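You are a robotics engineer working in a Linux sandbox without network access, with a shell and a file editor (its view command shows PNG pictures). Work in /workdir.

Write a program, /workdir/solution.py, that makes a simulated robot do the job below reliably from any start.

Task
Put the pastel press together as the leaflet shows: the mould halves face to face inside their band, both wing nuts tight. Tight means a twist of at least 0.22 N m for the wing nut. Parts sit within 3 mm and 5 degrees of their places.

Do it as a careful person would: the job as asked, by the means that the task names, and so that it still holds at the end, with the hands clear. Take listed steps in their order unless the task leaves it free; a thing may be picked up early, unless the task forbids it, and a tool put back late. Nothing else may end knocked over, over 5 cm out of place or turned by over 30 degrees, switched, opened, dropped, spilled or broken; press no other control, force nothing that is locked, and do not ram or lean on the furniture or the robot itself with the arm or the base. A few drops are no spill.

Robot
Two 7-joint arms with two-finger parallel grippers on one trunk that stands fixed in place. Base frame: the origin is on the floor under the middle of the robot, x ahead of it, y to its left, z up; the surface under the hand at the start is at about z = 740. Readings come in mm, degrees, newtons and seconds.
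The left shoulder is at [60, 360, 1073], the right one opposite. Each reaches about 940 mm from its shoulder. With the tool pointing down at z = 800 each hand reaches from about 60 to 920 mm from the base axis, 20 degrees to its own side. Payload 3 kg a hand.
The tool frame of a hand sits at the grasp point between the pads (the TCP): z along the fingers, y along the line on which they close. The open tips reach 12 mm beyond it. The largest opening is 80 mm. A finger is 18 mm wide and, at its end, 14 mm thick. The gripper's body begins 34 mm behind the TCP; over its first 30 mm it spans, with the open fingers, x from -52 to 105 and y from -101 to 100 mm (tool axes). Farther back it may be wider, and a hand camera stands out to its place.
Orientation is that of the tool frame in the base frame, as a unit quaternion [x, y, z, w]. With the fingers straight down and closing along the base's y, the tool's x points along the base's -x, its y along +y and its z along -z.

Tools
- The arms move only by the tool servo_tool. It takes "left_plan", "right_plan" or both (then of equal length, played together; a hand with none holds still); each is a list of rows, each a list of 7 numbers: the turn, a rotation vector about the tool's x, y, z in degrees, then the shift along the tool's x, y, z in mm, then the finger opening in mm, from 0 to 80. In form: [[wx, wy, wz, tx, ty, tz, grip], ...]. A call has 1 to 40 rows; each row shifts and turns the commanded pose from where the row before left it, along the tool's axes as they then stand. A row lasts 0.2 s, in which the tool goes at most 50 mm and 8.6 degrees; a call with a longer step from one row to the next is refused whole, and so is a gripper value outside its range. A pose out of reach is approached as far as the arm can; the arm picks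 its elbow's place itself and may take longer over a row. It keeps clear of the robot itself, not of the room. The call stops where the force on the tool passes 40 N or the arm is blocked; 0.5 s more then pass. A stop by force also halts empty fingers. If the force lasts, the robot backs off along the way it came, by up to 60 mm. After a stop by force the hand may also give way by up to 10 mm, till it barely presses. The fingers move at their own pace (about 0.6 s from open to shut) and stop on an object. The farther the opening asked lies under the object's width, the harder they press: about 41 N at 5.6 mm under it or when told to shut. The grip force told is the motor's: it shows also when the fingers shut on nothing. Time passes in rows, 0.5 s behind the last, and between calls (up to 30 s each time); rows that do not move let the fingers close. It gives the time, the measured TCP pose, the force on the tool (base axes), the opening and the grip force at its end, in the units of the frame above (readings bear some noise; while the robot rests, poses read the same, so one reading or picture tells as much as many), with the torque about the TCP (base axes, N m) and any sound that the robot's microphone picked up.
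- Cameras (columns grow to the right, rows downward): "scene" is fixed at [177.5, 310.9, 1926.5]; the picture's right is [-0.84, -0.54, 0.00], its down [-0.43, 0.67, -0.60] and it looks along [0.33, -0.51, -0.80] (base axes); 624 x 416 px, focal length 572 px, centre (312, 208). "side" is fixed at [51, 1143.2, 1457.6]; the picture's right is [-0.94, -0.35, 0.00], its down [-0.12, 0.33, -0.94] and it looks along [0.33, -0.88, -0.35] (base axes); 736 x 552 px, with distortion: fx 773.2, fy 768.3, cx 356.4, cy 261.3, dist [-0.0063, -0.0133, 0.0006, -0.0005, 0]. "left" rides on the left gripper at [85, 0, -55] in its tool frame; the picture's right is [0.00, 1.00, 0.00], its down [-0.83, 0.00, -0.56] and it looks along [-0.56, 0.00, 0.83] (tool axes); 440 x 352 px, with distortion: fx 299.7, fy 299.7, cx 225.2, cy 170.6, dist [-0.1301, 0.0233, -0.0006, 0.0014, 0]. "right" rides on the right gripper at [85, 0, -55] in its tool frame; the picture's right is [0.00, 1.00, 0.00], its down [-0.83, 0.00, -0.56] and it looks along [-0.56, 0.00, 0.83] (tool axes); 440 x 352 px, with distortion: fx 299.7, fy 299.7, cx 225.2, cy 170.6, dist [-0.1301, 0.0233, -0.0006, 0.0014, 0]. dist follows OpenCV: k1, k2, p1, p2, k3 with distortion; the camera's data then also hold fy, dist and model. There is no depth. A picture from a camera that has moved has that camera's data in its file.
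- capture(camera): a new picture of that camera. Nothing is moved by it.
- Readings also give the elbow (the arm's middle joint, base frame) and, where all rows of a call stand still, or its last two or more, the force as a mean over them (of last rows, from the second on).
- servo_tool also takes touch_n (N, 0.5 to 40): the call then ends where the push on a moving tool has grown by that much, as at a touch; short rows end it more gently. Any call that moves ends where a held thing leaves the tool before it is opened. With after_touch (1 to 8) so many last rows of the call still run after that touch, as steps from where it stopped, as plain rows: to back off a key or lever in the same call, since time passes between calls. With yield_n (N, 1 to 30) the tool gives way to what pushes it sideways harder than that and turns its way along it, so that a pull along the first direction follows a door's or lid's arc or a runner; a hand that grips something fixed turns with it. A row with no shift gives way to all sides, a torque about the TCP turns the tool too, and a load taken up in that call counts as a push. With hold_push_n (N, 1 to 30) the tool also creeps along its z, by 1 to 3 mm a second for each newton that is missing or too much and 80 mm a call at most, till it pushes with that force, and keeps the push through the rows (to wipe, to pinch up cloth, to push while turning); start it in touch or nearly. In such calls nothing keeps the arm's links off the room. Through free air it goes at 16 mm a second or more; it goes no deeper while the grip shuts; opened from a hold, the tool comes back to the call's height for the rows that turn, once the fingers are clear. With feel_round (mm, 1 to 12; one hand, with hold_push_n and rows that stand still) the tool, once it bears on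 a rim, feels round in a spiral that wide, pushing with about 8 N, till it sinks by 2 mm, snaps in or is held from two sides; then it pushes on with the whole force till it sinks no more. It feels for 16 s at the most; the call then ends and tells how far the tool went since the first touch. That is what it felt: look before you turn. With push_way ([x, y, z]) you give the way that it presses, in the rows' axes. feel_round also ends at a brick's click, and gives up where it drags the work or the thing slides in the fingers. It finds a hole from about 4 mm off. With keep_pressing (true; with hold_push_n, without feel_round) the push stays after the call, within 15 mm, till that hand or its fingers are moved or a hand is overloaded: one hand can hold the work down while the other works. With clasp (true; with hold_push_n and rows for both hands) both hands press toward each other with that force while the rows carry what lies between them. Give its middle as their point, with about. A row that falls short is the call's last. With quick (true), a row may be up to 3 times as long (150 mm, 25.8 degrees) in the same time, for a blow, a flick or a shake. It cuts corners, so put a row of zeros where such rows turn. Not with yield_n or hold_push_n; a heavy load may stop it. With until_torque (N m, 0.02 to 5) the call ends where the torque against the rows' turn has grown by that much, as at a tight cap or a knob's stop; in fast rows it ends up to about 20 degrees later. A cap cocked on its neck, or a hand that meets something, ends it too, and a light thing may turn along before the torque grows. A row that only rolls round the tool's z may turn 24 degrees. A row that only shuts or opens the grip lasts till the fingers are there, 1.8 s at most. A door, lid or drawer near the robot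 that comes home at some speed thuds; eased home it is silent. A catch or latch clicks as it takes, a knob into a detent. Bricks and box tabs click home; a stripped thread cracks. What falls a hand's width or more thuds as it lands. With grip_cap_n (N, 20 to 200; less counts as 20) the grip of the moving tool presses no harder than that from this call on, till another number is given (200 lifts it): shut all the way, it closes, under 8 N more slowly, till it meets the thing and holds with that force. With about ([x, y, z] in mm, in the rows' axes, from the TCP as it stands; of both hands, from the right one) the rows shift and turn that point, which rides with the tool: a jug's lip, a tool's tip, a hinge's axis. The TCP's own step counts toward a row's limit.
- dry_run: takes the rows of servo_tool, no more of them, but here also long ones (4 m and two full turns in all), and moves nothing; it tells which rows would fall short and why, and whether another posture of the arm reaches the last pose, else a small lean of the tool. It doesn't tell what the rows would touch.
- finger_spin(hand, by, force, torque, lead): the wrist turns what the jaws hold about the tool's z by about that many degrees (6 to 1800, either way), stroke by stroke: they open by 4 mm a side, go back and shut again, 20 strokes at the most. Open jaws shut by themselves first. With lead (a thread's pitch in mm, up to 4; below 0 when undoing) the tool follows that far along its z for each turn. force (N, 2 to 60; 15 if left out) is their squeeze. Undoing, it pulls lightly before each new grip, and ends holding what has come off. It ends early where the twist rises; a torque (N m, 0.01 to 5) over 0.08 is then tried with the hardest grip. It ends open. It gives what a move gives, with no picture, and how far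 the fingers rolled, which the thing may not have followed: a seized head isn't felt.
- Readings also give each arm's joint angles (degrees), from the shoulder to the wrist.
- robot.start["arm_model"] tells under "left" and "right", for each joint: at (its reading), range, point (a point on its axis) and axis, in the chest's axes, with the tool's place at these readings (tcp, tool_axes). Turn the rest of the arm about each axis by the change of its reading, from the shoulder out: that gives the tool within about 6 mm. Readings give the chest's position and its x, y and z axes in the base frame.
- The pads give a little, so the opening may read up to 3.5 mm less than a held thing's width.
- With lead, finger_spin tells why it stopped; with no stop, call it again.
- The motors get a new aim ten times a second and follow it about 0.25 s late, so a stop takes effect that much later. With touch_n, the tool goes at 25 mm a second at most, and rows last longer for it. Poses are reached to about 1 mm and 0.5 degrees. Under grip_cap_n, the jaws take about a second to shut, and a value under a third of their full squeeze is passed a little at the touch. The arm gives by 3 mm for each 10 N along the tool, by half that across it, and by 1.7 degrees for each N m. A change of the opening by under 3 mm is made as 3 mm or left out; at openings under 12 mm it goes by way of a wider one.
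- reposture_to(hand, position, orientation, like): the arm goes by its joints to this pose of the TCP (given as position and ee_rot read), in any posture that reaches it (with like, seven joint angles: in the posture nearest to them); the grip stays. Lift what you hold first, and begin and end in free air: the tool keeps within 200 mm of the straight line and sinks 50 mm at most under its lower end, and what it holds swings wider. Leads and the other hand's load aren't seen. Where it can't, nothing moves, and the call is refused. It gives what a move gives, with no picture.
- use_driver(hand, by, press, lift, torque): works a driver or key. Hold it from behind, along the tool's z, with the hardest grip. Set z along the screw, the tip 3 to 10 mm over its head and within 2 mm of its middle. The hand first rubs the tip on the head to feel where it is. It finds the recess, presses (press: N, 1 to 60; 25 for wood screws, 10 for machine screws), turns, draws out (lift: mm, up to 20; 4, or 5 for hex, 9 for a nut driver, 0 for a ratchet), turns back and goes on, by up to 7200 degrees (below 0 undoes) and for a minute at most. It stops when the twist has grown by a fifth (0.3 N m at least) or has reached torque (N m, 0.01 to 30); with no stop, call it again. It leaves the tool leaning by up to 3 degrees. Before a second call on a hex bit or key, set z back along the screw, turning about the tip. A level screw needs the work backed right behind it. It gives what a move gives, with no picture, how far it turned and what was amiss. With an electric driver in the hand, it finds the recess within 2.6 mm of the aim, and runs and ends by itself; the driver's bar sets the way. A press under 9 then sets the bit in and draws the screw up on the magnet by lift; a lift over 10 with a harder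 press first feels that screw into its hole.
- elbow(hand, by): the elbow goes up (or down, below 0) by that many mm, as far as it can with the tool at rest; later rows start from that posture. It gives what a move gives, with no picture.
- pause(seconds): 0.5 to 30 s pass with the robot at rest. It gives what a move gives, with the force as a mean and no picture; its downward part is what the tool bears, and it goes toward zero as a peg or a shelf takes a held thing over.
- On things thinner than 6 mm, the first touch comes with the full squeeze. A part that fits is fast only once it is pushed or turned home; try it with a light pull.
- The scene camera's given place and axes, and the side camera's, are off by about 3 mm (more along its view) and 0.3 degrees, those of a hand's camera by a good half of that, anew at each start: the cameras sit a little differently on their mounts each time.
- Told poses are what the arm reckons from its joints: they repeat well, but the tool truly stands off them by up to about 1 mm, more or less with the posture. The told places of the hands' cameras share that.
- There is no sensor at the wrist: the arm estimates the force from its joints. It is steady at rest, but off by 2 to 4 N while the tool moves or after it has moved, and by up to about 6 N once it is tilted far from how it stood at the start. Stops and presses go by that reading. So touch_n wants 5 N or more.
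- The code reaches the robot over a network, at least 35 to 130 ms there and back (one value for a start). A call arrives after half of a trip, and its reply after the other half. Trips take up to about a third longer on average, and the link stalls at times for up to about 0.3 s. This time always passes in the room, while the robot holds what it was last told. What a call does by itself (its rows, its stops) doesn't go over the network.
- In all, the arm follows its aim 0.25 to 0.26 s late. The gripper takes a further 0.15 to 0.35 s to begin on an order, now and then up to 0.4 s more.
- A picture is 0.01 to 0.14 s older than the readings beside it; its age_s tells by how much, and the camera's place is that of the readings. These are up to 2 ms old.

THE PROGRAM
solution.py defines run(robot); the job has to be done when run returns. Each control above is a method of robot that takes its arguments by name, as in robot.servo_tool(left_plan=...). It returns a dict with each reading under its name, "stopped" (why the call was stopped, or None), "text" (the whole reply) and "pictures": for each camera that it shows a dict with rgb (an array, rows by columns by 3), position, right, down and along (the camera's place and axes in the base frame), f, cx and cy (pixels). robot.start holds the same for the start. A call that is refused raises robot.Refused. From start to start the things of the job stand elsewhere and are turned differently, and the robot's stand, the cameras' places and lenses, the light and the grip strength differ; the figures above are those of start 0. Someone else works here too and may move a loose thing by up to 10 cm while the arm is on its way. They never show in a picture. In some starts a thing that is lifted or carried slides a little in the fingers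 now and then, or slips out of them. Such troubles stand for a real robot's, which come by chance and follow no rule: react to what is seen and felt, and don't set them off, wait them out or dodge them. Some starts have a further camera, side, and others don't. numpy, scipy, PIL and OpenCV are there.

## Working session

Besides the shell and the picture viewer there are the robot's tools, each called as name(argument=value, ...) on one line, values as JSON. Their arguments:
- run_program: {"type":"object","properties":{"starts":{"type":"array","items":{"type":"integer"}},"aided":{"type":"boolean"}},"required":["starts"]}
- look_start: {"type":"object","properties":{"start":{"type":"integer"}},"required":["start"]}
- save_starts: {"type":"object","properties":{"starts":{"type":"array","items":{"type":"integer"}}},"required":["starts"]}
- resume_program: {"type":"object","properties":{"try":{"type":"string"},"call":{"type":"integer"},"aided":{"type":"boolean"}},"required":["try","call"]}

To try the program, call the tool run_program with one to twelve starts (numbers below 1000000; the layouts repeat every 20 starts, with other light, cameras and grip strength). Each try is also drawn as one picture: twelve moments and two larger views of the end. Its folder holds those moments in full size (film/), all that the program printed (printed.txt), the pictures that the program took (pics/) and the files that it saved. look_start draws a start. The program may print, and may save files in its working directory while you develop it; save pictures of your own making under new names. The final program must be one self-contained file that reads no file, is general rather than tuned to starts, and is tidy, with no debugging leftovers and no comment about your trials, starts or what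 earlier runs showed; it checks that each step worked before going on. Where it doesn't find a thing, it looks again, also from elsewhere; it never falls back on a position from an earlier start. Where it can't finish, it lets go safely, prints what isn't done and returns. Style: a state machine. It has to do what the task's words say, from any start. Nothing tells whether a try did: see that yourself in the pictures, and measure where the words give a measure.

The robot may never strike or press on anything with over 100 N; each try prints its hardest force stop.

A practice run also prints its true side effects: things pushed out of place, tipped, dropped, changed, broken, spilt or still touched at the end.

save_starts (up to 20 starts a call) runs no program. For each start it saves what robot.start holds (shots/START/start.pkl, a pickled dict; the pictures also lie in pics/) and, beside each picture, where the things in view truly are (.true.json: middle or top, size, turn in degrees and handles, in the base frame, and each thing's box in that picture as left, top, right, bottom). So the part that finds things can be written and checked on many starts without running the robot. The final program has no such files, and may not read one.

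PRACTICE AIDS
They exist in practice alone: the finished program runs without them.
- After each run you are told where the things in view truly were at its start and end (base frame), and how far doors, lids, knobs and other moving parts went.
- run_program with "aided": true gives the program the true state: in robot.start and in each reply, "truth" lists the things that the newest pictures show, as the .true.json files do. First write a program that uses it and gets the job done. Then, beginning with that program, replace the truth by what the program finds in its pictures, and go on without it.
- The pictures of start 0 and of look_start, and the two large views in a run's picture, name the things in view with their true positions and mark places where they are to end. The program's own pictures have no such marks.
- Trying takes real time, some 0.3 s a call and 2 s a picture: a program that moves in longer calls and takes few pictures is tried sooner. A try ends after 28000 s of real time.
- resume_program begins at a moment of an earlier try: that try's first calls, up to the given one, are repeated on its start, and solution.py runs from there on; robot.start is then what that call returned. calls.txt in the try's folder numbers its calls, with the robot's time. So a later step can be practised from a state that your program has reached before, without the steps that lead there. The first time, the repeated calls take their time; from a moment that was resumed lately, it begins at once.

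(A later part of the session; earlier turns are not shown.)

```bash
cd /workdir && cat src/h_plan* src/f_arm*
```

```text
# ---------------------------------------------------------------------------------- planning

# How far the fingers open to let go, the length of a push, and spare places in the bed's axes.
RELEASE, SHOVE = 5, 50
SPOTS = [(x, y, 0) for x in range(-340, 341, 34) for y in (-285, -185, -160, -135, -110, -85, -40)]


class Take(NamedTuple):
    """A way to take a part: the arm, the grip, the part's pose in which the grip applies, the opening."""
    arm: Arm
    grip: Grip
    frame: np.ndarray
    opening: float
    cost: float

    @property
    def tool(self):
        return self.frame @ self.grip.tool

    def in_hand(self, part):
        """The part's pose in the tool's axes once it is gripped. The pads square all but a nut."""
        axes, held = self.grip.tool[:3, :3], inv(self.tool) @ part.pose
        across = max([*axes, *-axes], key=itemgetter(1))
        return held if part.kind is NUT else pose(6 * Z, swing(across, Y)) @ pose(-6 * Z) @ held


def grip_frames(part):
    """The poses in which to try a part's grips. A round part on its side is rolled till its x is level."""
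    T = part.pose
    if part.kind.slack and part.tilt > 45:
        across = unit(np.cross(Z, T[:3, 2]))
        return [pose(T[:3, 3], np.stack([across, np.cross(T[:3, 2], across), T[:3, 2]], 1))]
    return [T @ twin for twin in part.kind.twins]


def tool_cost(T):
    """How awkward a tool pose is: leaning, and turned far from the robot."""
    yaw, lean = yaw_and_lean(T[:3, :3])
    return 0.3 * np.linalg.norm(lean) + abs(yaw) / 60


def grazing(bench, frame, grips):
    """Grips on a lying nut, drawn back till the fingertips graze the ground, as its low wing needs."""
    for g in grips:
        T = frame @ g.tool
        if T[2, 2] < -0.85:
            back = (apply(T, jaws(0).cloud)[:, 2].min() - bench.level(T[:3, 3]) + 0.8) / T[2, 2]
            if 0 < back < 7.2:
                yield g._replace(tool=backed(g.tool, back))


def takes(arm, part, grips):
    """The ways in which an arm can take a part where it lies; the roomy and easy ones come first."""
    obstacles, graze, frames = arm.bench.obstacles(), 2 if part.tilt < 45 else 3.5, grip_frames(part)
    if part.kind is NUT and part.tilt > 45:
        grips, graze = list(grazing(arm.bench, frames[0], grips)), 4.5
    options = [(g.cost + tool_cost(frame @ g.tool) * (part.tilt < 45), g, frame)
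               for frame in frames for g in grips if (frame @ g.tool)[2, 2] < -0.6]
    cramped = []
    for cost, g, frame in sorted(options, key=first):
        T = frame @ g.tool
        if arm.kin.posture(T) is None or arm.kin.posture(shifted(T, APPROACH * Z)) is None:
            continue
        for extra in (14, 8):
            way_in = [b for by in (0, 15, APPROACH) for b in hand(shifted(backed(T, by), graze * Z), g.width + extra)]
            if clearance(way_in, obstacles) > 1.7:
                take = Take(arm, g, frame, g.width + extra, cost + 3 * (arm.side == "left"))
                if extra > 8 and clearance(hand(shifted(T, 8 * Z), take.opening), arm.bench.obstacles(part)) > 6:
                    yield take
                else:
                    cramped.append(take._replace(cost=take.cost + 15))
                break
    yield from cramped


def direct_take(arm, part, seat):
    """A way to take a part with which it can be built in at once, or None."""
    def fits_press(g):
        T = arm.bench.bed.pose @ seat @ g.tool
        way_in = [b for by in (0, 15, 30) for b in hand(shifted(T, by * Z), g.width + RELEASE)]
        return (all(arm.kin.posture(shifted(T, by * Z)) is not None for by in (0, part.kind.entry + 20))
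                and clearance(way_in, arm.bench.obstacles(part)) > 0.5)
    if part.tilt > 30:
        return None
    return next(takes(arm, part, [g for g in part.kind.grips if fits_press(g)]), None)


def free_spots(bench, part):
    """Places with room for a part, if need be only lengthwise; roomy ones near the robot come first."""
    reach = part.kind.shape.radius + 8
    post = blocks((arc(0, 0, reach, pieces=8)[:-1], 2, 40), pitch=12.0)
    spots = []
    for spot in apply(bench.bed.pose, SPOTS):
        T = pose([*spot[:2], bench.level(spot)])
        room = clearance([(post, T)], bench.things(part)) - 30 * (not bench.flat(apply(T, post.cloud)))
        if room > 4 - 30 * (reach > 50) and all(apart(T, B)[0] > 2 * reach for B in bench.blocked):
            spots.append((np.linalg.norm(spot[:2] - (590, -250)) - 15 * room + 500 * (room < 4), spot))
    return [spot for _, spot in sorted(spots, key=first)]


def postures_to_leave(part, held, stand_up):
    """The tool's axes for setting down a held part, with yaw to be added: upright, or as it lay.
    A half that lies flat is stood on its end first."""
    tool = part.pose[:3, :3] @ held[:3, :3].T
    if not stand_up and part.kind is NUT:
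        return [swing(part.pose[:3, 2], part.pose[:3, 2] * [1, 1, 0]) @ tool]
    if not stand_up:
        return [squared(part.kind, part.pose)[:3, :3] @ held[:3, :3].T]
    up = max(((part.pose @ twin)[:3, 2] for twin in part.kind.twins), key=itemgetter(2))
    if part.kind is HALF and abs(part.pose[2, 1]) > 0.7:
        up = np.copysign(1, -held[2, 0]) * part.pose[:3, 0]
    upright = swing(up, Z) @ tool
    lean = rotvec(swing(upright[:, 2], -Z))
    slack = min(part.kind.slack, np.linalg.norm(lean))
    return [turn(unit(lean), share * slack) @ upright for share in ((0.8, 1) if slack else (0,))]


def landings(arm, part, held, opening, spots, stand_up):
    """The poses in which an arm can leave a held part; held is its pose in the tool's axes."""
    bench, shape = arm.bench, part.kind.shape
    obstacles, graze = bench.obstacles(part), 0 if stand_up and part.tilt > 45 else 4.5
    for axes in postures_to_leave(part, held, stand_up):
        trial = bench.resting(shape, axes @ held[:3, :3], apply(bench.bed.pose, -100 * Y)) @ inv(held)
        if axes[2, 2] > -0.5 or clearance(hand(shifted(trial, graze * Z), opening), [(GROUND, bench.bed.pose)]) < 1:
            continue
        turned = sorted((turn(Z, a) @ axes for a in range(0, 360, 30)), key=lambda R: tool_cost(pose(R=R)))
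        for spot, R in itertools.product(spots, turned):
            T = bench.resting(shape, R @ held[:3, :3], spot)
            tool = T @ inv(held)
            if (bench.flat(apply(T, shape.cloud)) and clearance([(shape, T)], bench.things(part)) > 10
                    and all(arm.kin.posture(shifted(tool, by * Z)) is not None for by in (0, 90))
                    and clearance(hand(shifted(tool, 8 * Z), opening + 10), obstacles) > 6):
                yield T
        return


def good_landing(arm, builder, part, seat, held, opening, spots, stand_up):
    """A landing from which the builder can go on with the part, or None."""
    bench = arm.bench
    known = list(bench.parts)
    for T in itertools.islice(landings(arm, part, held, opening, spots, stand_up), 40):
        landed = Part(part.kind, stood(bench, part.kind, T) if stand_up else T)
        bench.parts = [landed if p is part else p for p in known]
        usable = (direct_take(builder, landed, seat) if landed.tilt < 45 else
                  next(moving_takes(builder, landed, spots, True), None))
        bench.parts = known
        if usable:
            return T
    return None


def stood(bench, kind, T):
    """The pose to which a part rocks when it is left nearly in one of its stances."""
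    return bench.resting(kind.shape, squared(kind, T)[:3, :3], apply(T, kind.shape.middle))


def moving_takes(arm, part, spots, stand_up):
    """The ways to take a part with which the arm could also set it down again."""
    for take in takes(arm, part, part.kind.spare_grips + part.kind.grips):
        if next(landings(arm, part, take.in_hand(part), take.opening, spots[:4], stand_up), None) is not None:
            yield take


def staging_take(arms, part, seat, stand_up):
    """A way to take a part with which it can be moved to a better place, or None."""
    spots, found = free_spots(arms[0].bench, part), []
    for arm in arms:
        near = sorted(spots, key=lambda spot: np.linalg.norm(spot - arm.kin.shoulder))
        for take in itertools.islice(moving_takes(arm, part, near, stand_up), 6):
            if good_landing(arm, arms[0], part, seat, take.in_hand(part), take.opening, spots, stand_up) is not None:
                found.append(take)
                break
    return min(found, key=lambda take: take.cost, default=None)


def on_edge(part):
    return part.kind in (BAND, GUIDE, BAR) and part.tilt > 50


def shove_ways(bench, part):
    """The level directions in which a part can be pushed into the open or off its edge, with their merits."""
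    shape, level, lift = part.kind.shape, bench.level(part.middle), 4 * bench.over_bed(part.middle)
    others = bench.things(part)
    post = blocks((arc(0, 0, shape.radius + 25, pieces=8)[:-1], 0, 20), pitch=12.0)
    needed = [min(2, clearance([(shape, shifted(part.pose, lift * Z))], [other]) - 2) for other in others]
    for bearing in range(0, 360, 15):
        way = turn(Z, bearing) @ X
        end = part.middle + SHOVE * way
        passing = [(shape, shifted(part.pose, s * way + lift * Z)) for s in (15, 30, SHOVE)]
        if bench.level(end) <= level and all(clearance(passing, [other]) > room for other, room in zip(others, needed)):
            flat = np.mean([bench.level(p) == bench.level(end) for p in end + at(arc(0, 0, 35), 0)])
            away = np.linalg.norm(end - bench.bed.middle) - np.linalg.norm(part.middle - bench.bed.middle)
            tipping = on_edge(part) * np.linalg.norm(np.cross(way, part.pose[:3, 0]))
            yield (clearance([(post, pose(end))], others) + 100 * (flat + tipping) + away / 3 * (shape.radius > 45)
                   - end[0] / 30 - 2 * max(0, end[0] - 780)), way


def shove_start(bench, part, way, aside, rise, R):
    """Where shut fingers, turned by R, stand before they push a part; None if they would miss it."""
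    cloud, tips, across = apply(part.pose, part.kind.shape.cloud), jaws(0).cloud @ R.T, np.cross(Z, way)
    bottom = tips[:, 2].min()
    low = tips[tips[:, 2] < bottom + 5]
    line = part.middle + aside * across
    floor = rise + max(bench.level(line + s * way + side * across)
                       for s in (-15 - part.kind.shape.radius, 0, SHOVE) for side in (-12, 12))
    met = cloud[(np.abs((cloud - line) @ across) < np.ptp(low @ across) / 2) & (cloud[:, 2] > floor + 1)]
    if len(met) < 3:
        return None
    behind = ((met - line) @ way).min() - (low @ way).max() - 7
    return pose(line * [1, 1, 0] + behind * way - (low.mean(0) @ across) * across + (floor - bottom) * Z, R)


def shove(arms, part):
    """A straight push with shut fingers that takes a part into the open, or tips a flat one off
    its edge: the arm, the start and the end; or None."""
    bench = arms[0].bench
    heights = apply(part.pose, part.kind.shape.cloud)[:, 2] - bench.level(part.middle)
    rises = [heights.max() - 6] if on_edge(part) else []
    rises += [max(0, heights.min() - 1) + rise for rise in (2, 9)]
    leans = [(a, b, 0) for a in both_ways(0, 15, 30) for b in both_ways(0, 20)]
    options = [(abs(aside) + np.linalg.norm(lean) / 3 + spin % 180 / 18 + 25 * k - merit, way, aside, rise,
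                turn(Z, heading(way)) @ downward(spin, lean))
               for merit, way in sorted(shove_ways(bench, part), key=first)[-14:] for k, rise in enumerate(rises)
               for aside, lean, spin in itertools.product(both_ways(0, 9, 18), leans, range(0, 360, 90))]
    for _, way, aside, rise, R in sorted(options, key=first):
        A = shove_start(bench, part, way, aside, rise, R)
        if A is None or clearance(hand(A, 0) + hand(shifted(A, 25 * Z), 0), bench.obstacles()) < 1.5:
            continue
        B = shifted(A, SHOVE * way)
        if clearance([b for T in between(A, B, step=17) for b in hand(T, 0)], bench.obstacles(part)) > 1.5:
            for arm in arms:
                if all(arm.kin.posture(T) is not None for T in (A, B, shifted(A, APPROACH * Z))):
                    return arm, A, B
    return None


def viewpoints(arm, part):
    """Two tool poses from which the camera sees a part well, from directions well apart."""
    obstacles, others, shape = arm.bench.obstacles(), arm.bench.sights(part), part.kind.shape
    options = []
    for yaw, slant in itertools.product(range(-120, 121, 30), (22, 36, 50)):
        for extra in (0, 60, 120):
            T = arm.aimed_at(part.middle, 120 + shape.radius + extra, yaw, slant)
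            if arm.kin.posture(T) is not None and clearance(hand(T, 80), obstacles) > 12:
                eye = apply(T, arm.mount[:3, 3])
                points = apply(part.pose, shape.outline(apply(inv(part.pose), eye))[0])
                hidden = np.any([other.hides(apply(inv(P), points), apply(inv(P), eye)) for other, P in others], 0)
                merit = 1 - hidden.mean() - abs(yaw) / 2000 - (extra + slant) / 400
                options.append((merit, unit(eye - part.middle), T))
                break
    pairs = [(a[0] + b[0] + min(angle(a[1], b[1]), 35) / 50, [a[2], b[2]])
             for a, b in itertools.combinations(options, 2)]
    return max(pairs, key=first, default=(0, []))

# ---------------------------------------------------------------------------------- arms

def yaw_and_lean(R):
    leaned = swing(-Z, R[:, 2])
    return heading((leaned.T @ R @ DOWN)[:, 0]), rotvec(leaned)


def between(A, B, winding=0, step=35.0, turn_step=7.5):
    """Tool poses on the straight way from A to B; winding adds whole turns of yaw."""
    (yaw0, lean0), (yaw1, lean1) = yaw_and_lean(A[:3, :3]), yaw_and_lean(B[:3, :3])
    spin, way = wrap(yaw1 - yaw0) + 360 * winding, B[:3, 3] - A[:3, 3]
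    swept = abs(spin) + np.linalg.norm(lean1 - lean0)
    n = int(max(1, np.ceil(np.linalg.norm(way) / step), np.ceil(swept / turn_step)))
    return [pose(A[:3, 3] + s * way, downward(yaw0 + s * spin, lean0 + s * (lean1 - lean0)))
            for s in np.arange(1, n + 1) / n]


class Kinematics:
    """One arm's joints, to tell beforehand which poses and paths it can follow."""

    def __init__(self, start, side):
        model = start["arm_model"][side]
        chest = pose(start["chest position"], np.array(start["chest axes"]).T)
        self.zero, self.limits = np.array(model["at"]), np.array(model["range"])
        self.points = apply(chest, model["point"])
        self.axes = unit(np.array(model["axis"]) @ chest[:3, :3].T)
        axes = Rotation.from_matrix(np.array(model["tool_axes"]).T).as_matrix()
        self.tool = chest @ pose(model["tcp"], axes)
        self.shoulder = self.points[0]

    def forward(self, q):
        """The tool's pose, its Jacobian and the joints' places."""
        turns = Rotation.from_rotvec(self.axes * np.radians(q - self.zero)[:, None]).as_matrix()
        R, p, axes, points = np.eye(3), np.zeros(3), [], []
        for axis, point, Q in zip(self.axes, self.points, turns):
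            axes.append(R @ axis)
            points.append(R @ point + p)
            R, p = R @ Q, p + R @ (point - Q @ point)
        T, axes, points = pose(p, R) @ self.tool, np.array(axes), np.array(points)
        return T, np.hstack([np.radians(np.cross(axes, T[:3, 3] - points)), 5 * axes]).T, points

    def wrist(self, T):
        """Where the wrist is for a tool pose, from the shoulder."""
        return T[:3, 3] - 207 * T[:3, 2] - self.shoulder

    def posture(self, T):
        """The elbow-up joint angles for a pose; None if it is out of easy reach."""
        if np.linalg.norm(self.wrist(T)) > 805 or T[1, 3] * np.sign(self.shoulder[1]) < -280:
            return None
        q = np.array([heading(self.wrist(T)) * np.sign(self.axes[0, 2]), 25, 0, 100, 0, 55, 0.0])
        now, J, _ = self.forward(q)
        q[6] = (yaw_and_lean(T[:3, :3])[0] - yaw_and_lean(now[:3, :3])[0]) * np.sign(J[5, 6])
        for _ in range(16):
            now, J, points = self.forward(q)
            miss = np.concatenate([T[:3, 3] - now[:3, 3], 5 * rotvec(T[:3, :3] @ now[:3, :3].T)])
            if np.linalg.norm(miss) < 1:
                middle = self.limits[6].mean()
                q[6] = middle + wrap(q[6] - middle)
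                free = np.all((q > self.limits[:, 0] + 8) & (q < self.limits[:, 1] - 8))
                bent = np.linalg.norm(points[4] - self.shoulder) < 712 and q[3] > 30
                return q if free and bent and q[5] > -12 and abs(q[4]) < 110 and abs(q[2]) < 70 else None
            step = J.T @ np.linalg.solve(J @ J.T + 0.02 * np.eye(6), miss)
            q = q + step * min(1, 25 / np.abs(step).max())
        return None

    def raised(self, T, height):
        """A pose lifted to at least a height, and drawn in as far as the arm's reach asks."""
        rise = max(0, height - T[2, 3])
        reach = max(780, np.linalg.norm(self.wrist(T)) - rise / 5)
        x, y, z = self.wrist(T) + rise * Z
        shrink = min(0, np.sqrt((reach ** 2 - z * z) / (x * x + y * y)) - 1)
        return shifted(T, [shrink * x, shrink * y, rise])

    def winding(self, A, q, B):
        """The whole turns of yaw to add on the way from A, in posture q, to B, for the wrist's range."""
        spin = wrap(yaw_and_lean(B[:3, :3])[0] - yaw_and_lean(A[:3, :3])[0])
        swept = wrap(heading(self.wrist(B)) - heading(self.wrist(A)))
        end = self.posture(B)
        last = self.limits[6].mean() if end is None else end[6] + end[4] * np.cos(np.radians(end[5]))
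        roll = last - q[6] - q[4] * np.cos(np.radians(q[5]))
        return round((roll * np.sign(self.forward(q)[1][5, 6]) + swept - spin) / 360)


PARKED = {"left": (660, 500, 1030), "right": (600, -700, 1030)}
HEADROOM = Shape([box(-1500, 1500, -1000, 1000, -60, 54)])
APPROACH = 45


class Setback(Exception):
    """A step didn't go as it should."""


def backed(T, by):
    return T @ pose([0, 0, -by])


def hand(T, opening):
    return [(HOUSING, T), (jaws(round(opening)), T)]


class Arm:
    """One arm with its camera. aim is the pose last commanded and tool the pose measured;
    held lists the parts in the fingers, each with its pose in the tool's axes."""

    def __init__(self, robot, side, bench):
        self.robot, self.side, self.bench = robot, side, bench
        self.kin = Kinematics(robot.start, side)
        self.held, self.opening = {}, 80.0
        self.read(robot.start)
        self.aim = self.tool
        self.mount, self.parked = MOUNT, pose(PARKED[side], DOWN)
        self.offset = (self.tool - told_frame(robot.start["pictures"][side]) @ inv(MOUNT))[:3, 3]

    def read(self, reply):
        def value(name):
            return np.array(reply[f"{self.side}_{name}"], float)
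        self.place(pose(value("position"), Rotation.from_quat(value("ee_rot")).as_matrix()))
        self.force, self.torque = value("ft_force"), value("ft_torque")
        self.gap, self.joints = float(value("finger_gap")), value("joint angles")
        self.stopped = reply.get("stopped")

    def place(self, tool):
        self.tool = tool
        for part, T in self.held.items():
            part.pose = tool @ T

    def servo(self, path, **options):
        """Follow the poses; False if the move was stopped."""
        for k in range(0, len(path), 40):
            rows = []
            for T in path[k:k + 40]:
                step, self.aim = inv(self.aim) @ T, T
                rows.append([*map(float, rotvec(step[:3, :3])), *map(float, step[:3, 3]), float(self.opening)])
            self.read(self.robot.servo_tool(**{self.side + "_plan": rows}, **options))
            if self.stopped:
                break
        if self.stopped or max(apart(self.aim, self.tool)) > 4:
            self.aim = self.tool
            return False
        return True

    def move(self, T, step=15.0):
        """Go straight to a pose, reckoned from where the tool really is."""
        self.aim = self.tool
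        self.servo(between(self.aim, T, step=step) + [T])

    def feel(self, way, distance, force=7, step=2.0):
        """Go along a direction till something holds the tool up twice running. Gives the way left."""
        end = self.tool[:3, 3] @ way + distance
        for _ in range(5):
            before = self.tool[:3, 3] @ way
            goal = shifted(self.aim, (end - before) * way)
            if self.servo(between(self.aim, goal, step=step), touch_n=force):
                break
            if not before + 1.5 < self.tool[:3, 3] @ way < end - 1:
                break
        return end - self.tool[:3, 3] @ way

    def slide_in(self, level):
        """Lower the tool to a level; where the held part catches, feel round for its hole."""
        for tries_left in (2, 1, 0):
            if self.feel(-Z, self.tool[2, 3] - level + 2) < 4:
                return True
            caught = self.tool[2, 3]
            if tries_left:
                self.servo([self.aim] * 2, hold_push_n=10, feel_round=3, push_way=[*map(float, -self.aim[2, :3])])
                self.aim = self.tool
            if self.tool[2, 3] > caught - 1.5:
                break
        return False

    def set_opening(self, opening):
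        self.opening = opening
        self.servo([self.aim])

    def grip(self, width):
        """Shut the fingers on a thing in small steps, so that they don't flick it away."""
        for opening in (width + 7, width + 3, width - 1, width - 4, 0):
            if opening < self.opening - 2:
                self.set_opening(opening)

    def back_off(self, distance=APPROACH):
        self.move(backed(self.aim, distance), 10)

    def bodies(self, T):
        opening = self.gap if self.held else max(self.gap, self.opening)
        return hand(T, opening) + [(part.kind.shape, T @ H) for part, H in self.held.items()]

    def route(self, goal):
        """The lowest clear way to a pose: up, across and down. None if there is none."""
        obstacles = self.bench.obstacles(*self.held)
        far = self.bench.bed is not None and np.linalg.norm((goal - self.tool)[:2, 3]) > 60
        headroom = [(HEADROOM, self.bench.bed.pose)] if far else []

        def clear(path, room, extra=()):
            return all(clearance(self.bodies(T), [*extra, *obstacles]) > room for T in path)
        low, high = sorted((self.aim[2, 3], goal[2, 3]))
        winding = self.kin.winding(self.aim, self.joints, goal)
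        for height in [*np.arange(low, high, 20), *np.arange(high, max(high, 1080) + 25, 25)]:
            a, b = self.kin.raised(self.aim, height), self.kin.raised(goal, height)
            up, down = between(self.aim, a, step=15), between(b, goal, step=15)
            across = between(a, b, winding, step=25)
            if clear(across, 9, headroom) and clear(up[1:] + down, 1):
                return up + [a] + across + [b] + down + [goal]
        return None

    def travel(self, goal):
        """Go to a pose by a clear way, if need be by way of the arm's parking place."""
        self.aim = pose(self.tool[:3, 3], self.aim[:3, :3])
        path = self.route(goal)
        if path is None and goal is not self.parked:
            self.travel(self.parked)
            path = self.route(goal)
        if path is None:
            raise Setback("there is no clear way")
        if not self.servo(path) and not self.stopped and max(apart(self.tool, goal)) < 15:
            self.move(goal)
        if self.stopped or max(apart(self.tool, goal)) > 4:
            raise Setback(f"the {self.side} arm didn't get there: {self.stopped or 'out of reach'}")

    def park(self):
        if apart(self.tool, self.parked)[0] > 30:
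            self.travel(self.parked)

    def unwind(self):
        """Take the usual posture again, at the parking place, if the shoulder has swung round."""
        if abs(self.joints[2]) > 85 and not self.held:
            self.park()
            self.read(self.robot.reposture_to(hand=self.side, position=list(PARKED[self.side]),
                                              orientation=Rotation.from_matrix(DOWN).as_quat().tolist(),
                                              like=self.kin.posture(self.parked).tolist()))
            self.aim = self.tool

    def look(self):
        picture = self.robot.capture(camera=self.side)["pictures"][self.side]
        self.place(shifted(told_frame(picture) @ inv(MOUNT), self.offset))
        return View(picture, self.tool, self.mount, jaws(round(self.gap)))

    def can_go(self, T):
        return self.kin.posture(T) is not None and self.route(T) is not None

    def look_from(self, T):
        self.travel(T)
        return self.look()

    def calibrate(self, views):
        """Learn how the camera sits on the hand from views with open fingers, and correct them."""
        mounts = [mount for mount in map(true_mount, views) if mount is not None]
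        if mounts:
            turns = [rotvec(mount[:3, :3] @ MOUNT[:3, :3].T) for mount in mounts]
            self.mount = pose(np.median(mounts, 0)[:3, 3], turn(np.median(turns, 0), 1) @ MOUNT[:3, :3])
        for view in views:
            view.frame = view.tool @ self.mount

    def aimed_at(self, point, distance, yaw, slant):
        """The tool pose whose camera looks at a point, slanted from the vertical toward its yaw."""
        way = turn(Z, yaw) @ turn(Y, -slant) @ -Z
        R = downward(yaw, turn(Z, yaw) @ Y * (28 - slant))
        return pose(point - distance * way - R @ self.mount[:3, 3], R)
```

```bash
cd /workdir && cat src/a_head* src/d_view* src/e_bench* src/g_find*
```

```text
"""Assemble the pastel press: mould halves, band, guide, three plungers, bar and two wing nuts.

Parts are found by fitting their edge models to the hand cameras' pictures. Grips and paths are
checked against arm reach and against everything known on the bench. A state machine takes the
leaflet's steps in order, and looks at the result of each before it goes on.
Lengths are in mm, angles in degrees, forces in newtons.
"""
import copy
import itertools
from functools import cache, cached_property
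from operator import itemgetter
from typing import NamedTuple

import cv2
import numpy as np
from scipy.spatial.transform import Rotation

first = itemgetter(0)

# ---------------------------------------------------------------------------------- seeing

MOUNT = pose([85, 0, -55], turn(Y, -34.24) @ turn(Z, 90))
FAINT_EDGE = 0.018
TWELVE = arc(0, 0, 1, 0, 165, 11)


def told_frame(picture):
    axes = np.array([picture[k] for k in ("right", "down", "along")], float).T
    return pose(picture["position"], Rotation.from_matrix(axes).as_matrix())


class View:
    """A hand camera's picture; frame is the camera's pose (right, down, along)."""

    def __init__(self, picture, tool, mount, fingers):
        self.tool, self.frame, self.blockers = tool, tool @ mount, [(fingers, tool)]
        self.focal = np.array([picture["f"], picture.get("fy", picture["f"])])
        self.centre = np.array([picture["cx"], picture["cy"]])
        self.dist = np.array(picture.get("dist", np.zeros(5)), float)
        self.rgb = cv2.GaussianBlur(picture["rgb"].astype(np.float32), (0, 0), 0.6)
        self.size = np.array(self.rgb.shape[1::-1])
        grey = self.rgb.mean(2)
        smooth = cv2.GaussianBlur(self.rgb, (0, 0), 0.8)
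        mixed = np.dstack([grey, 1.6 * (smooth[..., 0] - smooth[..., 2]),
                           1.6 * (smooth[..., 0] - smooth[..., 1])])
        level = cv2.GaussianBlur(grey, (0, 0), 6)[..., None] + 25
        self.gx, self.gy = (cv2.Scharr(mixed, -1, *d) / (32 * level) for d in ((1, 0), (0, 1)))

    @property
    def eye(self):
        return self.frame[:3, 3]

    def project(self, points):
        c = (points - self.eye) @ self.frame[:3, :3]
        depth = np.maximum(c[..., 2], 1.0)
        x, y = (c[..., 0] / depth).clip(-1.6, 1.6), (c[..., 1] / depth).clip(-1.6, 1.6)
        k1, k2, p1, p2 = self.dist[:4]
        r2 = x * x + y * y
        k = 1 + r2 * (k1 + k2 * r2)
        return np.stack([x * k + 2 * p1 * x * y + p2 * (r2 + 2 * x * x),
                         y * k + 2 * p2 * x * y + p1 * (r2 + 2 * y * y)], -1) * self.focal + self.centre

    def inside(self, pixels, border=3):
        return ((pixels >= border) & (pixels < self.size - 1 - border)).all(-1)

    def read(self, image, pixels):
        """The image's values at pixels given as rows x columns x 2."""
        return cv2.remap(image, pixels.astype(np.float32), None, cv2.INTER_LINEAR,
                         borderMode=cv2.BORDER_REPLICATE)

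    def edges(self, shape, T, others=()):
        """The shape's edge points that should show in this picture, and their directions."""
        points, tangents = shape.outline(apply(inv(T), self.eye))
        world = apply(T, points)
        seen = self.inside(self.project(world))
        for other, place in [*others, *self.blockers]:
            if seen.any():
                back = inv(place)
                seen[seen] = ~other.hides(apply(back, world[seen]), apply(back, self.eye))
        return points[seen], tangents[seen]

    def normals(self, world, tangents):
        """Where edge points fall in the picture, and the directions across their edges."""
        pixels = self.project(world)
        along = unit(self.project(world + 0.3 * tangents) - pixels)
        return pixels, along[..., ::-1] * [1, -1]

    def strength(self, pixels, normal, offsets):
        """How sharp an edge runs the expected way, at offsets across each expected edge."""
        spots = pixels[:, None] + offsets[None, :, None] * normal[:, None]
        nx, ny = normal[:, 0, None, None], normal[:, 1, None, None]
        side = normal[:, None, ::-1] * [1, -1]
        gx, gy = (sum(self.read(g, spots + s * side) for s in (-1, 0, 1)) / 3 for g in (self.gx, self.gy))
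        across = np.sum((gx * nx + gy * ny) ** 2, 2)
        return np.sqrt(across) * (across / (np.sum(gx * gx + gy * gy, 2) + 1e-9)) ** 2

    @cached_property
    def tensor(self):
        return [cv2.GaussianBlur(np.sum(a * b, 2), (0, 0), 1.0)
                for a, b in ((self.gx, self.gx), (self.gx, self.gy), (self.gy, self.gy))]

    def edge_map(self, c, s):
        """How surely an edge runs near each pixel, across the direction (c, s)."""
        xx, xy, yy = self.tensor
        across = (c * c * xx + 2 * c * s * xy + s * s * yy).astype(np.float32)
        sharp = across * (across / (xx + yy + 1e-9)) ** 6
        return cv2.GaussianBlur(sharp / (sharp + FAINT_EDGE ** 2), (0, 0), 0.8)

    @cached_property
    def evidence(self):
        """Edge maps for twelve directions in the picture."""
        return np.array([self.edge_map(c, s) for c, s in TWELVE])

    @cached_property
    def level_evidence(self):
        """Edge maps for level edges of twelve headings, and a last map that is 0 on the fingers."""
        x, y = np.meshgrid(*((np.arange(n) - c) / f for n, c, f in zip(self.size, self.centre, self.focal)))
        free = np.ones(x.shape, np.float32)
        for shape, T in self.blockers:
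            for side in (1, -1):
                finger = apply(T, shape.cloud[shape.cloud[:, 1] * side > 0])
                cv2.fillConvexPoly(free, cv2.convexHull(self.project(finger).astype(np.int32)), 0)
        free = cv2.erode(free, np.ones((7, 7)))
        maps = []
        for dx, dy, dz in TWELVE @ self.frame[:2, :3]:
            normal = unit(np.dstack([dy - y * dz, x * dz - dx]))
            maps.append(cv2.dilate(self.edge_map(normal[..., 0], normal[..., 1]), np.ones((3, 3))) * free)
        return maps + [free]

    def score(self, pixels, normal):
        """The mean evidence for sets of edge points (sets x points x 2) with common directions."""
        way = np.rint(np.arctan2(normal[:, 1], normal[:, 0]) * 12 / np.pi).astype(int) % 12
        u, v = np.moveaxis(np.rint(pixels).astype(int).clip(0, self.size - 1), -1, 0)
        return self.evidence[way, v, u].mean(-1)


def match_edges(view, pixels, normal, reach):
    """For each expected edge point: the offset in pixels to the edge seen, and its weight."""
    offsets = np.arange(-np.ceil(2 * reach + 1), np.ceil(2 * reach + 1) + 0.1, 0.5)
    s = view.strength(pixels, normal, offsets)
    left, mid, right = s[:, :-2], s[:, 1:-1], s[:, 2:]
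    peak = (mid > left) & (mid >= right)
    where = offsets[1:-1] + 0.25 * (right - left) / np.maximum(2 * mid - left - right, 1e-9) * peak
    sure = mid ** 2 / (mid ** 2 + FAINT_EDGE ** 2)
    merit = peak * sure * mid ** 0.3 * np.exp(-0.5 * (where / reach) ** 2)
    rows, best = np.arange(len(s)), merit.argmax(1)
    offset = where[rows, best]
    return offset, (peak * sure)[rows, best] / (1 + (offset / reach) ** 2) ** 2


def fit(shape, T, views, others=(), stiff=(0,) * 6, axes=np.eye(3), reaches=(4, 3, 2, 1.5, 1, 1)):
    """Move a pose till the shape's edges lie on those in the pictures.

    stiff holds it to where it began: weights for shifts along and turns about the given axes.
    """
    start, both = T, np.kron(np.eye(2), axes)
    spring = both @ np.diag(stiff) @ both.T
    for k, reach in enumerate(reaches):
        if k % 2 == 0:
            seen = [view.edges(shape, T, others) for view in views]
        pivot = apply(T, shape.middle)
        H = np.diag([0.05] * 3 + [0.05 * (shape.radius / 57) ** 2] * 3)
        g = np.zeros(6)
        for view, (points, tangents) in zip(views, seen):
            if len(points) < 6:
                continue
            world = apply(T, points)
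            pixels, normal = view.normals(world, tangents @ T[:3, :3].T)
            offset, weight = match_edges(view, pixels, normal, reach)
            slide = np.stack([np.sum((view.project(world + 0.1 * a) - pixels) * normal, 1) * 10
                              for a in (X, Y, Z)], 1)
            J = np.hstack([slide, np.radians(np.cross(world - pivot, slide))])
            H += J.T @ (J * weight[:, None])
            g += J.T @ (weight * offset)
        miss = np.concatenate([apply(start, shape.middle) - pivot, rotvec(start[:3, :3] @ T[:3, :3].T)])
        step = np.linalg.solve(H + spring, g + spring @ miss)
        T = pose(pivot + step[:3], turn(step[3:], 1)) @ pose(-pivot) @ T
    return T


def likeness(shape, T, views, others=()):
    """The share of a shape's visible edges that the views bear out. It can't much exceed the share
    of the edges across its length, so that a few long straight lines don't pass for a part."""
    borne, count = np.zeros(2), np.full(2, 8.0)
    for view in views:
        points, tangents = view.edges(shape, T, others)
        if len(points) >= 6:
            pixels, normal = view.normals(apply(T, points), tangents @ T[:3, :3].T)
            lengthwise = (np.abs(tangents[:, 0]) > 0.9).astype(int)
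            borne += np.bincount(lengthwise, match_edges(view, pixels, normal, 1.5)[1], 2)
            count += np.bincount(lengthwise, minlength=2)
    return min(borne.sum() / count.sum(), 1.15 * borne[0] / count[0])


def lattice(reaches, step, axes=np.eye(3)):
    """Shifts on a grid that reaches so far along each of the axes."""
    lines = [step * np.arange(-round(r / step), round(r / step) + 1) for r in reaches]
    return np.array(list(itertools.product(*lines))) @ axes.T


def seek(shape, T, views, others, shifts, turns, **hold):
    """Try a pose with all shifts and turns, and fit the likeliest. Gives the likeness and the pose."""
    pivot, tried = apply(T, shape.middle), []
    for R in turns:
        guess, total = pose(pivot, R) @ pose(-pivot) @ T, np.zeros(len(shifts))
        for view in views:
            points, tangents = view.edges(shape, guess, others)
            if len(points) >= 6:
                few = slice(None, None, len(points) // 100 + 1)
                world = apply(guess, points[few])
                normal = view.normals(world, tangents[few] @ guess[:3, :3].T)[1]
                total += view.score(view.project(world + shifts[:, None]), normal)
        tried.append((total.max(), shifted(guess, shifts[total.argmax()])))
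    starts = [T] + [guess for _, guess in sorted(tried, key=first, reverse=True)[:3]]
    fits = [fit(shape, start, views, others, **hold) for start in starts]
    return max(((likeness(shape, F, views, others) + 0.03 * (F is fits[0]), F) for F in fits), key=first)


def true_mount(view):
    """A hand camera's pose on its tool, from where it sees its own open fingers; or None."""
    view = copy.copy(view)
    view.frame, view.blockers = MOUNT, []
    shifts = lattice((3.75, 3.75, 7.5), 0.75, MOUNT[:3, :3])
    normal = view.normals(FINGERS.points, FINGERS.tangents)[1]
    best = shifts[view.score(view.project(FINGERS.points + shifts[:, None]), normal).argmax()]
    T = fit(FINGERS, pose(best), [view], stiff=[0, 0, 0, 100, 100, 100], reaches=(2, 1.5, 1, 1, 1, 1))
    return inv(T) @ MOUNT if likeness(FINGERS, T, [view]) > 0.45 else None


# ---------------------------------------------------------------------------------- the bench

class Part:
    """A thing on the bench. seat is its pose on the bed once it has been built in, and snags counts
    how often there was no way to get at it."""

    def __init__(self, kind, T):
        self.kind, self.pose, self.seat, self.snags = kind, T, None, 0

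    @property
    def middle(self):
        return apply(self.pose, self.kind.shape.middle)

    @property
    def tilt(self):
        return min(angle((self.pose @ twin)[:3, 2], Z) for twin in self.kind.twins)

    @property
    def body(self):
        return self.kind.shape, self.pose


def clearance(bodies, obstacles):
    """The least distance between posed shapes of one list and those of another, up to 20 mm."""
    least = 20.0
    for body, T in bodies:
        middle, back = apply(T, body.middle), inv(T)
        for shape, place in obstacles:
            there = back @ place
            if shape.distance(apply(inv(place), middle)[None])[0] > body.radius + least and shape.cuts is None:
                continue
            if len(shape.cloud):
                if np.linalg.norm(apply(place, shape.middle) - middle) > body.radius + shape.radius + least:
                    continue
                least = min(least, body.distance(apply(there, shape.cloud)).min())
            least = min(least, shape.distance(apply(inv(there), body.cloud)).min())
    return least


class Bench:
    """What is known of the things on the table."""

    def __init__(self):
        self.bed, self.parts, self.blocked = None, [], []

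    def loose(self, *kinds):
        """The parts of these kinds, or of any, that are not built in yet."""
        return [part for part in self.parts if part.seat is None and part.kind in (kinds or KIT)]

    def built(self, *kinds):
        return [part for part in self.parts if part.seat is not None and part.kind in kinds]

    def sights(self, *skip):
        return [part.body for part in self.parts if part not in skip]

    def things(self, *skip):
        return [(shape, self.bed.pose) for shape in (CLOTH, *FITTINGS)] + self.sights(*skip)

    def obstacles(self, *skip):
        return [] if self.bed is None else [(GROUND, self.bed.pose)] + self.things(*skip)

    def over_bed(self, point):
        x, y, _ = apply(inv(self.bed.pose), point)
        return abs(x) < 90 and abs(y) < 45

    def level(self, point):
        """The height of what is under a point: the bed, the board or the table."""
        on_board = GROUND.distance(apply(inv(self.bed.pose), [point]) * [1, 1, 0] - Z)[0] < 0
        return self.bed.pose[2, 3] + BED_TOP * self.over_bed(point) - BOARD_THICKNESS * (not on_board)

    def flat(self, points):
        """Whether the points are all over the board, or all beside it."""
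        beside = GROUND.distance(apply(inv(self.bed.pose), points) * [1, 1, 0] - Z) > 0
        return beside.all() or not beside.any()

    def place_bed(self, T):
        for part in self.parts:
            if part.seat is not None:
                part.pose = T @ inv(self.bed.pose) @ part.pose
        self.bed.pose = T

    def resting(self, shape, R, point):
        """The pose of a shape that lies turned by R with its middle over a point."""
        place = np.asarray(point) - R @ shape.middle
        place[2] = self.level(point) - (shape.cloud @ R[2]).min()
        return pose(place, R)

    def fallen(self, part):
        """The pose at which a part first meets something if it falls straight down."""
        T = part.pose
        while (room := clearance([(part.kind.shape, T)], self.obstacles(part))) > 0.5:
            T = shifted(T, -room * Z)
        return T


# ---------------------------------------------------------------------------------- finding

# The table's height, the likeness from which a part counts as seen, and two ways to hold a fit.
TABLE, SEEN = 740, 0.46
STAYS_LEVEL, RESTS = (0, 0, 0, 3000, 3000, 0), (0, 0, 50, 3000, 3000, 0)


class Overhead:
    """What several views show of level edges, gathered on a stack of planes above a level patch."""
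    CELL, RISE, PLANES, RIM = 3.0, 5.5, 16, 34

    def __init__(self, views, lo, hi, floor=TABLE):
        self.corner = np.array([*lo, floor], float)
        self.count = np.ceil((np.asarray(hi) - lo) / self.CELL).astype(int)
        cells = np.moveaxis(np.mgrid[:self.count[0] + 2 * self.RIM, :self.count[1] + 2 * self.RIM, :1], 0, -1)
        grid = (cells[:, :, 0] - [self.RIM, self.RIM, 0]) * self.CELL + self.corner
        self.maps = np.zeros((self.PLANES, 13, *grid.shape[:2]), np.float32)
        for view, k in itertools.product(views, range(self.PLANES)):
            pixels = view.project(grid + k * self.RISE * Z).astype(np.float32)
            for total, image in zip(self.maps[k], view.level_evidence):
                total += cv2.remap(image, pixels, None, cv2.INTER_LINEAR)
        self.maps = self.maps[:, :12] / (self.maps[:, 12:] + 0.3)
        self.maps -= 0.8 * self.maps.mean(1, keepdims=True)

    def scores(self, points, tangents):
        """The mean evidence for a set of edge points, standing on each cell of the four lowest planes."""
        cells = np.rint(points / [self.CELL, self.CELL, self.RISE]).astype(int) + [self.RIM, self.RIM, 0]
        ways = np.rint(np.arctan2(tangents[:, 1], tangents[:, 0]) * 12 / np.pi).astype(int) % 12
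        total = np.zeros((4, *self.count), np.float32)
        for (i, j, k), way in zip(cells, ways):
            total += self.maps[k:k + 4, way, i:i + self.count[0], j:j + self.count[1]]
        return total / len(cells)

    def candidates(self, kind, stance, most):
        """The likeliest poses of a part in one stance, each with its score."""
        shape = kind.shape
        rest = pose(-stance @ shape.middle * [1, 1, 0] - Z * (shape.cloud @ stance[2]).min(), stance)
        points, tangents = shape.outline(apply(inv(rest), 350 * Z))
        points, tangents = apply(rest, points), tangents @ stance.T
        usable = np.flatnonzero((np.abs(tangents[:, 2]) < 0.51) & (points[:, 2] < (self.PLANES - 4) * self.RISE))
        if len(usable) < 20:
            return []
        usable = usable[np.linspace(0, len(usable) - 1, 48).astype(int)]
        lengthwise = np.abs(tangents[usable] @ stance[:, 0]) > 0.9
        groups = [usable[lengthwise], usable[~lengthwise]] if shape.radius > 45 else [usable]
        spins = [heading(T[:, 0]) % 360 for T in kind.twins[1:] if T[2, 2] > 0 and stance is UPRIGHT]
        best, yaws = np.zeros((2, 4, *self.count), np.float32)
        for yaw in np.arange(0, min(spins, default=360), min(15, 260 / shape.radius)):
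            R = turn(Z, yaw)
            score = np.prod([self.scores(points[g] @ R.T, tangents[g] @ R.T).clip(0) for g in groups], 0)
            yaws[score > best] = yaw
            best = np.maximum(best, score)
        top, found = best.max(0), []
        for _ in range(most):
            i, j = np.unravel_index(top.argmax(), top.shape)
            k = best[:, i, j].argmax()
            place = self.corner + [i * self.CELL, j * self.CELL, k * self.RISE]
            found.append((top[i, j], pose(place, turn(Z, yaws[k, i, j])) @ rest))
            cv2.circle(top, (int(j), int(i)), 5, 0, -1)
        return found


def best_views(shape, T, views, others, most=4):
    """The views that show most of a shape, and from nearest."""
    middle = apply(T, shape.middle)
    near = [v for v in views if v.inside(v.project(middle), -40)]
    worth = [len(v.edges(shape, T, others)[0]) / np.linalg.norm(v.eye - middle) for v in near]
    return [near[k] for k in np.argsort(worth)[::-1][:most] if worth[k] > 0.3 * max(worth)]


def wobbles(kind, T):
    """The turns by which a part that leans on something may differ from a guess."""
    if kind is NUT:
        side = unit(np.cross(Z, T[:3, 2])) if T[2, 2] < 0.9 else T[:3, 0]
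        return [turn(side, a) @ turn(T[:3, 2], b) for a in both_ways(0, 15, 30, 45) for b in both_ways(0, 17, 34)]
    return [turn(T[:3, 0], a) @ turn(T[:3, 1], b) for a in both_ways(0, 9, 18) for b in both_ways(0, 4, 8, 12)]


def squared(kind, T):
    """The pose put into the nearest of the kind's stances, about its middle."""
    ups = [(stance @ twin[:3, :3])[2] for stance in kind.stances for twin in kind.twins]
    if kind is PLUNGER:
        across = unit(T[2, :3] * [1, 1, 0])
        ups = [up[2] * Z + np.hypot(*up[:2]) * across for up in ups]
    up = max(ups, key=lambda up: up @ T[2, :3])
    pivot = apply(T, kind.shape.middle)
    return pose(pivot, swing(T[:3, :3] @ up, Z)) @ pose(-pivot) @ T


def confirmed(kind, guess, views, others):
    """The fitted pose near a guess, with its likeness. It is askew only where that clearly fits better."""
    views = best_views(kind.shape, guess, views, others)

    def square_fit(T):
        T = fit(kind.shape, squared(kind, T), views, others, STAYS_LEVEL)
        return likeness(kind.shape, T, views, others), T
    square = best = square_fit(guess)
    if apart(guess, squared(kind, guess))[1] > 3:
        T = fit(kind.shape, guess, views, others)
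        best = max(square, (likeness(kind.shape, T, views, others), T), key=first)
    if best[0] < 0.25 or square[0] > 0.72:
        return square
    like, T = seek(kind.shape, best[1], views, others, lattice((3, 3, 4.5), 1.5), wobbles(kind, best[1]))
    square = max(square, square_fit(T), key=first)
    return (like, T) if like > square[0] + 0.1 else square


def find_bed(overhead, views):
    """The bed, with its y pointing away from the robot."""
    guesses = overhead.candidates(BED, UPRIGHT, 4)
    like, T = max((confirmed(BED, guess, views, ()) for _, guess in guesses), key=first)
    if like < SEEN:
        return None
    T = pose(T[:3, 3], turn(Z, wrap(heading(T[:3, 0]) + 90, 180) - 90))
    return Part(BED, fit(BED.shape, T, best_views(BED.shape, T, views, ()), stiff=STAYS_LEVEL))


def find_leaflet(bench, views):
    """The leaflet, which stands behind the board."""
    guess = bench.bed.pose @ pose([180, 116, -BOARD_THICKNESS])
    shifts = lattice((90, 14, 0), 2, guess[:3, :3])
    turns = [turn(Z, a) for a in both_ways(0, 1, 2, 3)]
    return Part(LEAFLET, seek(LEAFLET.shape, guess, views, bench.sights(), shifts, turns, stiff=RESTS)[1])


def vacant(bench, kind, T, *skip):
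    """Whether a part could rest at a pose without being in something else."""
    cloud = apply(T, kind.shape.cloud)
    sunk = bench.over_bed(cloud.mean(0)) and cloud[:, 2].min() < bench.level(cloud.mean(0)) - 4
    shared = any(part.kind.shape.encloses(apply(inv(part.pose), cloud + lift * Z)) > 0.3
                 for part in bench.loose() + bench.built(*KIT) if part not in skip for lift in (0, 12))
    return not sunk and not shared and -7 < clearance([(kind.shape, T)], bench.obstacles(*skip)) < 6


def sightings(bench, overheads, views, kind, stances, tries, *skip):
    """Poses at which the views may show a part of a kind, each with its likeness; the best first."""
    guesses = sorted((guess for overhead in overheads for stance in stances
                      for guess in overhead.candidates(kind, stance, 4 * tries)), key=first, reverse=True)
    tried = itertools.islice((T for _, T in guesses if vacant(bench, kind, T, *skip)), tries)
    found = [confirmed(kind, T, views, bench.sights(*skip)) for T in tried]
    return sorted((s for s in found if vacant(bench, kind, s[1], *skip)), key=first, reverse=True)


def odd_sightings(bench, overhead, views, kind, *skip):
    """Sightings of a part that has fallen against something, on its edge, onto the press or into it."""
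    rolls = () if kind.slack else both_ways(30, 60) if kind is HALF else (30, 60, 90)
    leanings, others = [turn(X, a) for a in rolls], bench.sights(*skip)
    found = sightings(bench, [overhead], views, kind, leanings, 4, *skip)
    if best_views(BED.shape, bench.bed.pose, views, ()):
        corners = bench.bed.middle[:2] + [[-55, -95], [55, 95]]
        storeys = [Overhead(views, *corners, bench.bed.pose[2, 3] + z) for z in range(12, STUD_TOP, 22)]
        found += sightings(bench, storeys, views, kind, kind.stances + leanings, 8, *skip)
        for seat in kind.seats:
            T = shifted(bench.bed.pose @ seat, kind.entry / 2 * Z)
            like, T = seek(kind.shape, T, best_views(kind.shape, T, views, others), others,
                           lattice((3, 3, kind.entry / 2), 3), wobbles(kind, T))
            if vacant(bench, kind, T, *skip):
                found.append((like, T))
    return sorted(((like - 0.06, T) for like, T in found), key=first, reverse=True)


def recognise(bench, part, views, reach):
    """Where the views show a part, at or within reach of its last pose, and its likeness there."""
    found = [confirmed(part.kind, part.pose, views, bench.sights(part))]
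    overhead = Overhead(views, part.middle[:2] - reach, part.middle[:2] + reach)
    elsewhere = sightings(bench, [overhead], views, part.kind, part.kind.stances, 3, part)
    found += [(like - 0.04, T) for like, T in elsewhere]
    if max(found, key=first)[0] < SEEN + 0.1:
        found += odd_sightings(bench, overhead, views, part.kind, part)
    return max(found, key=first)
```

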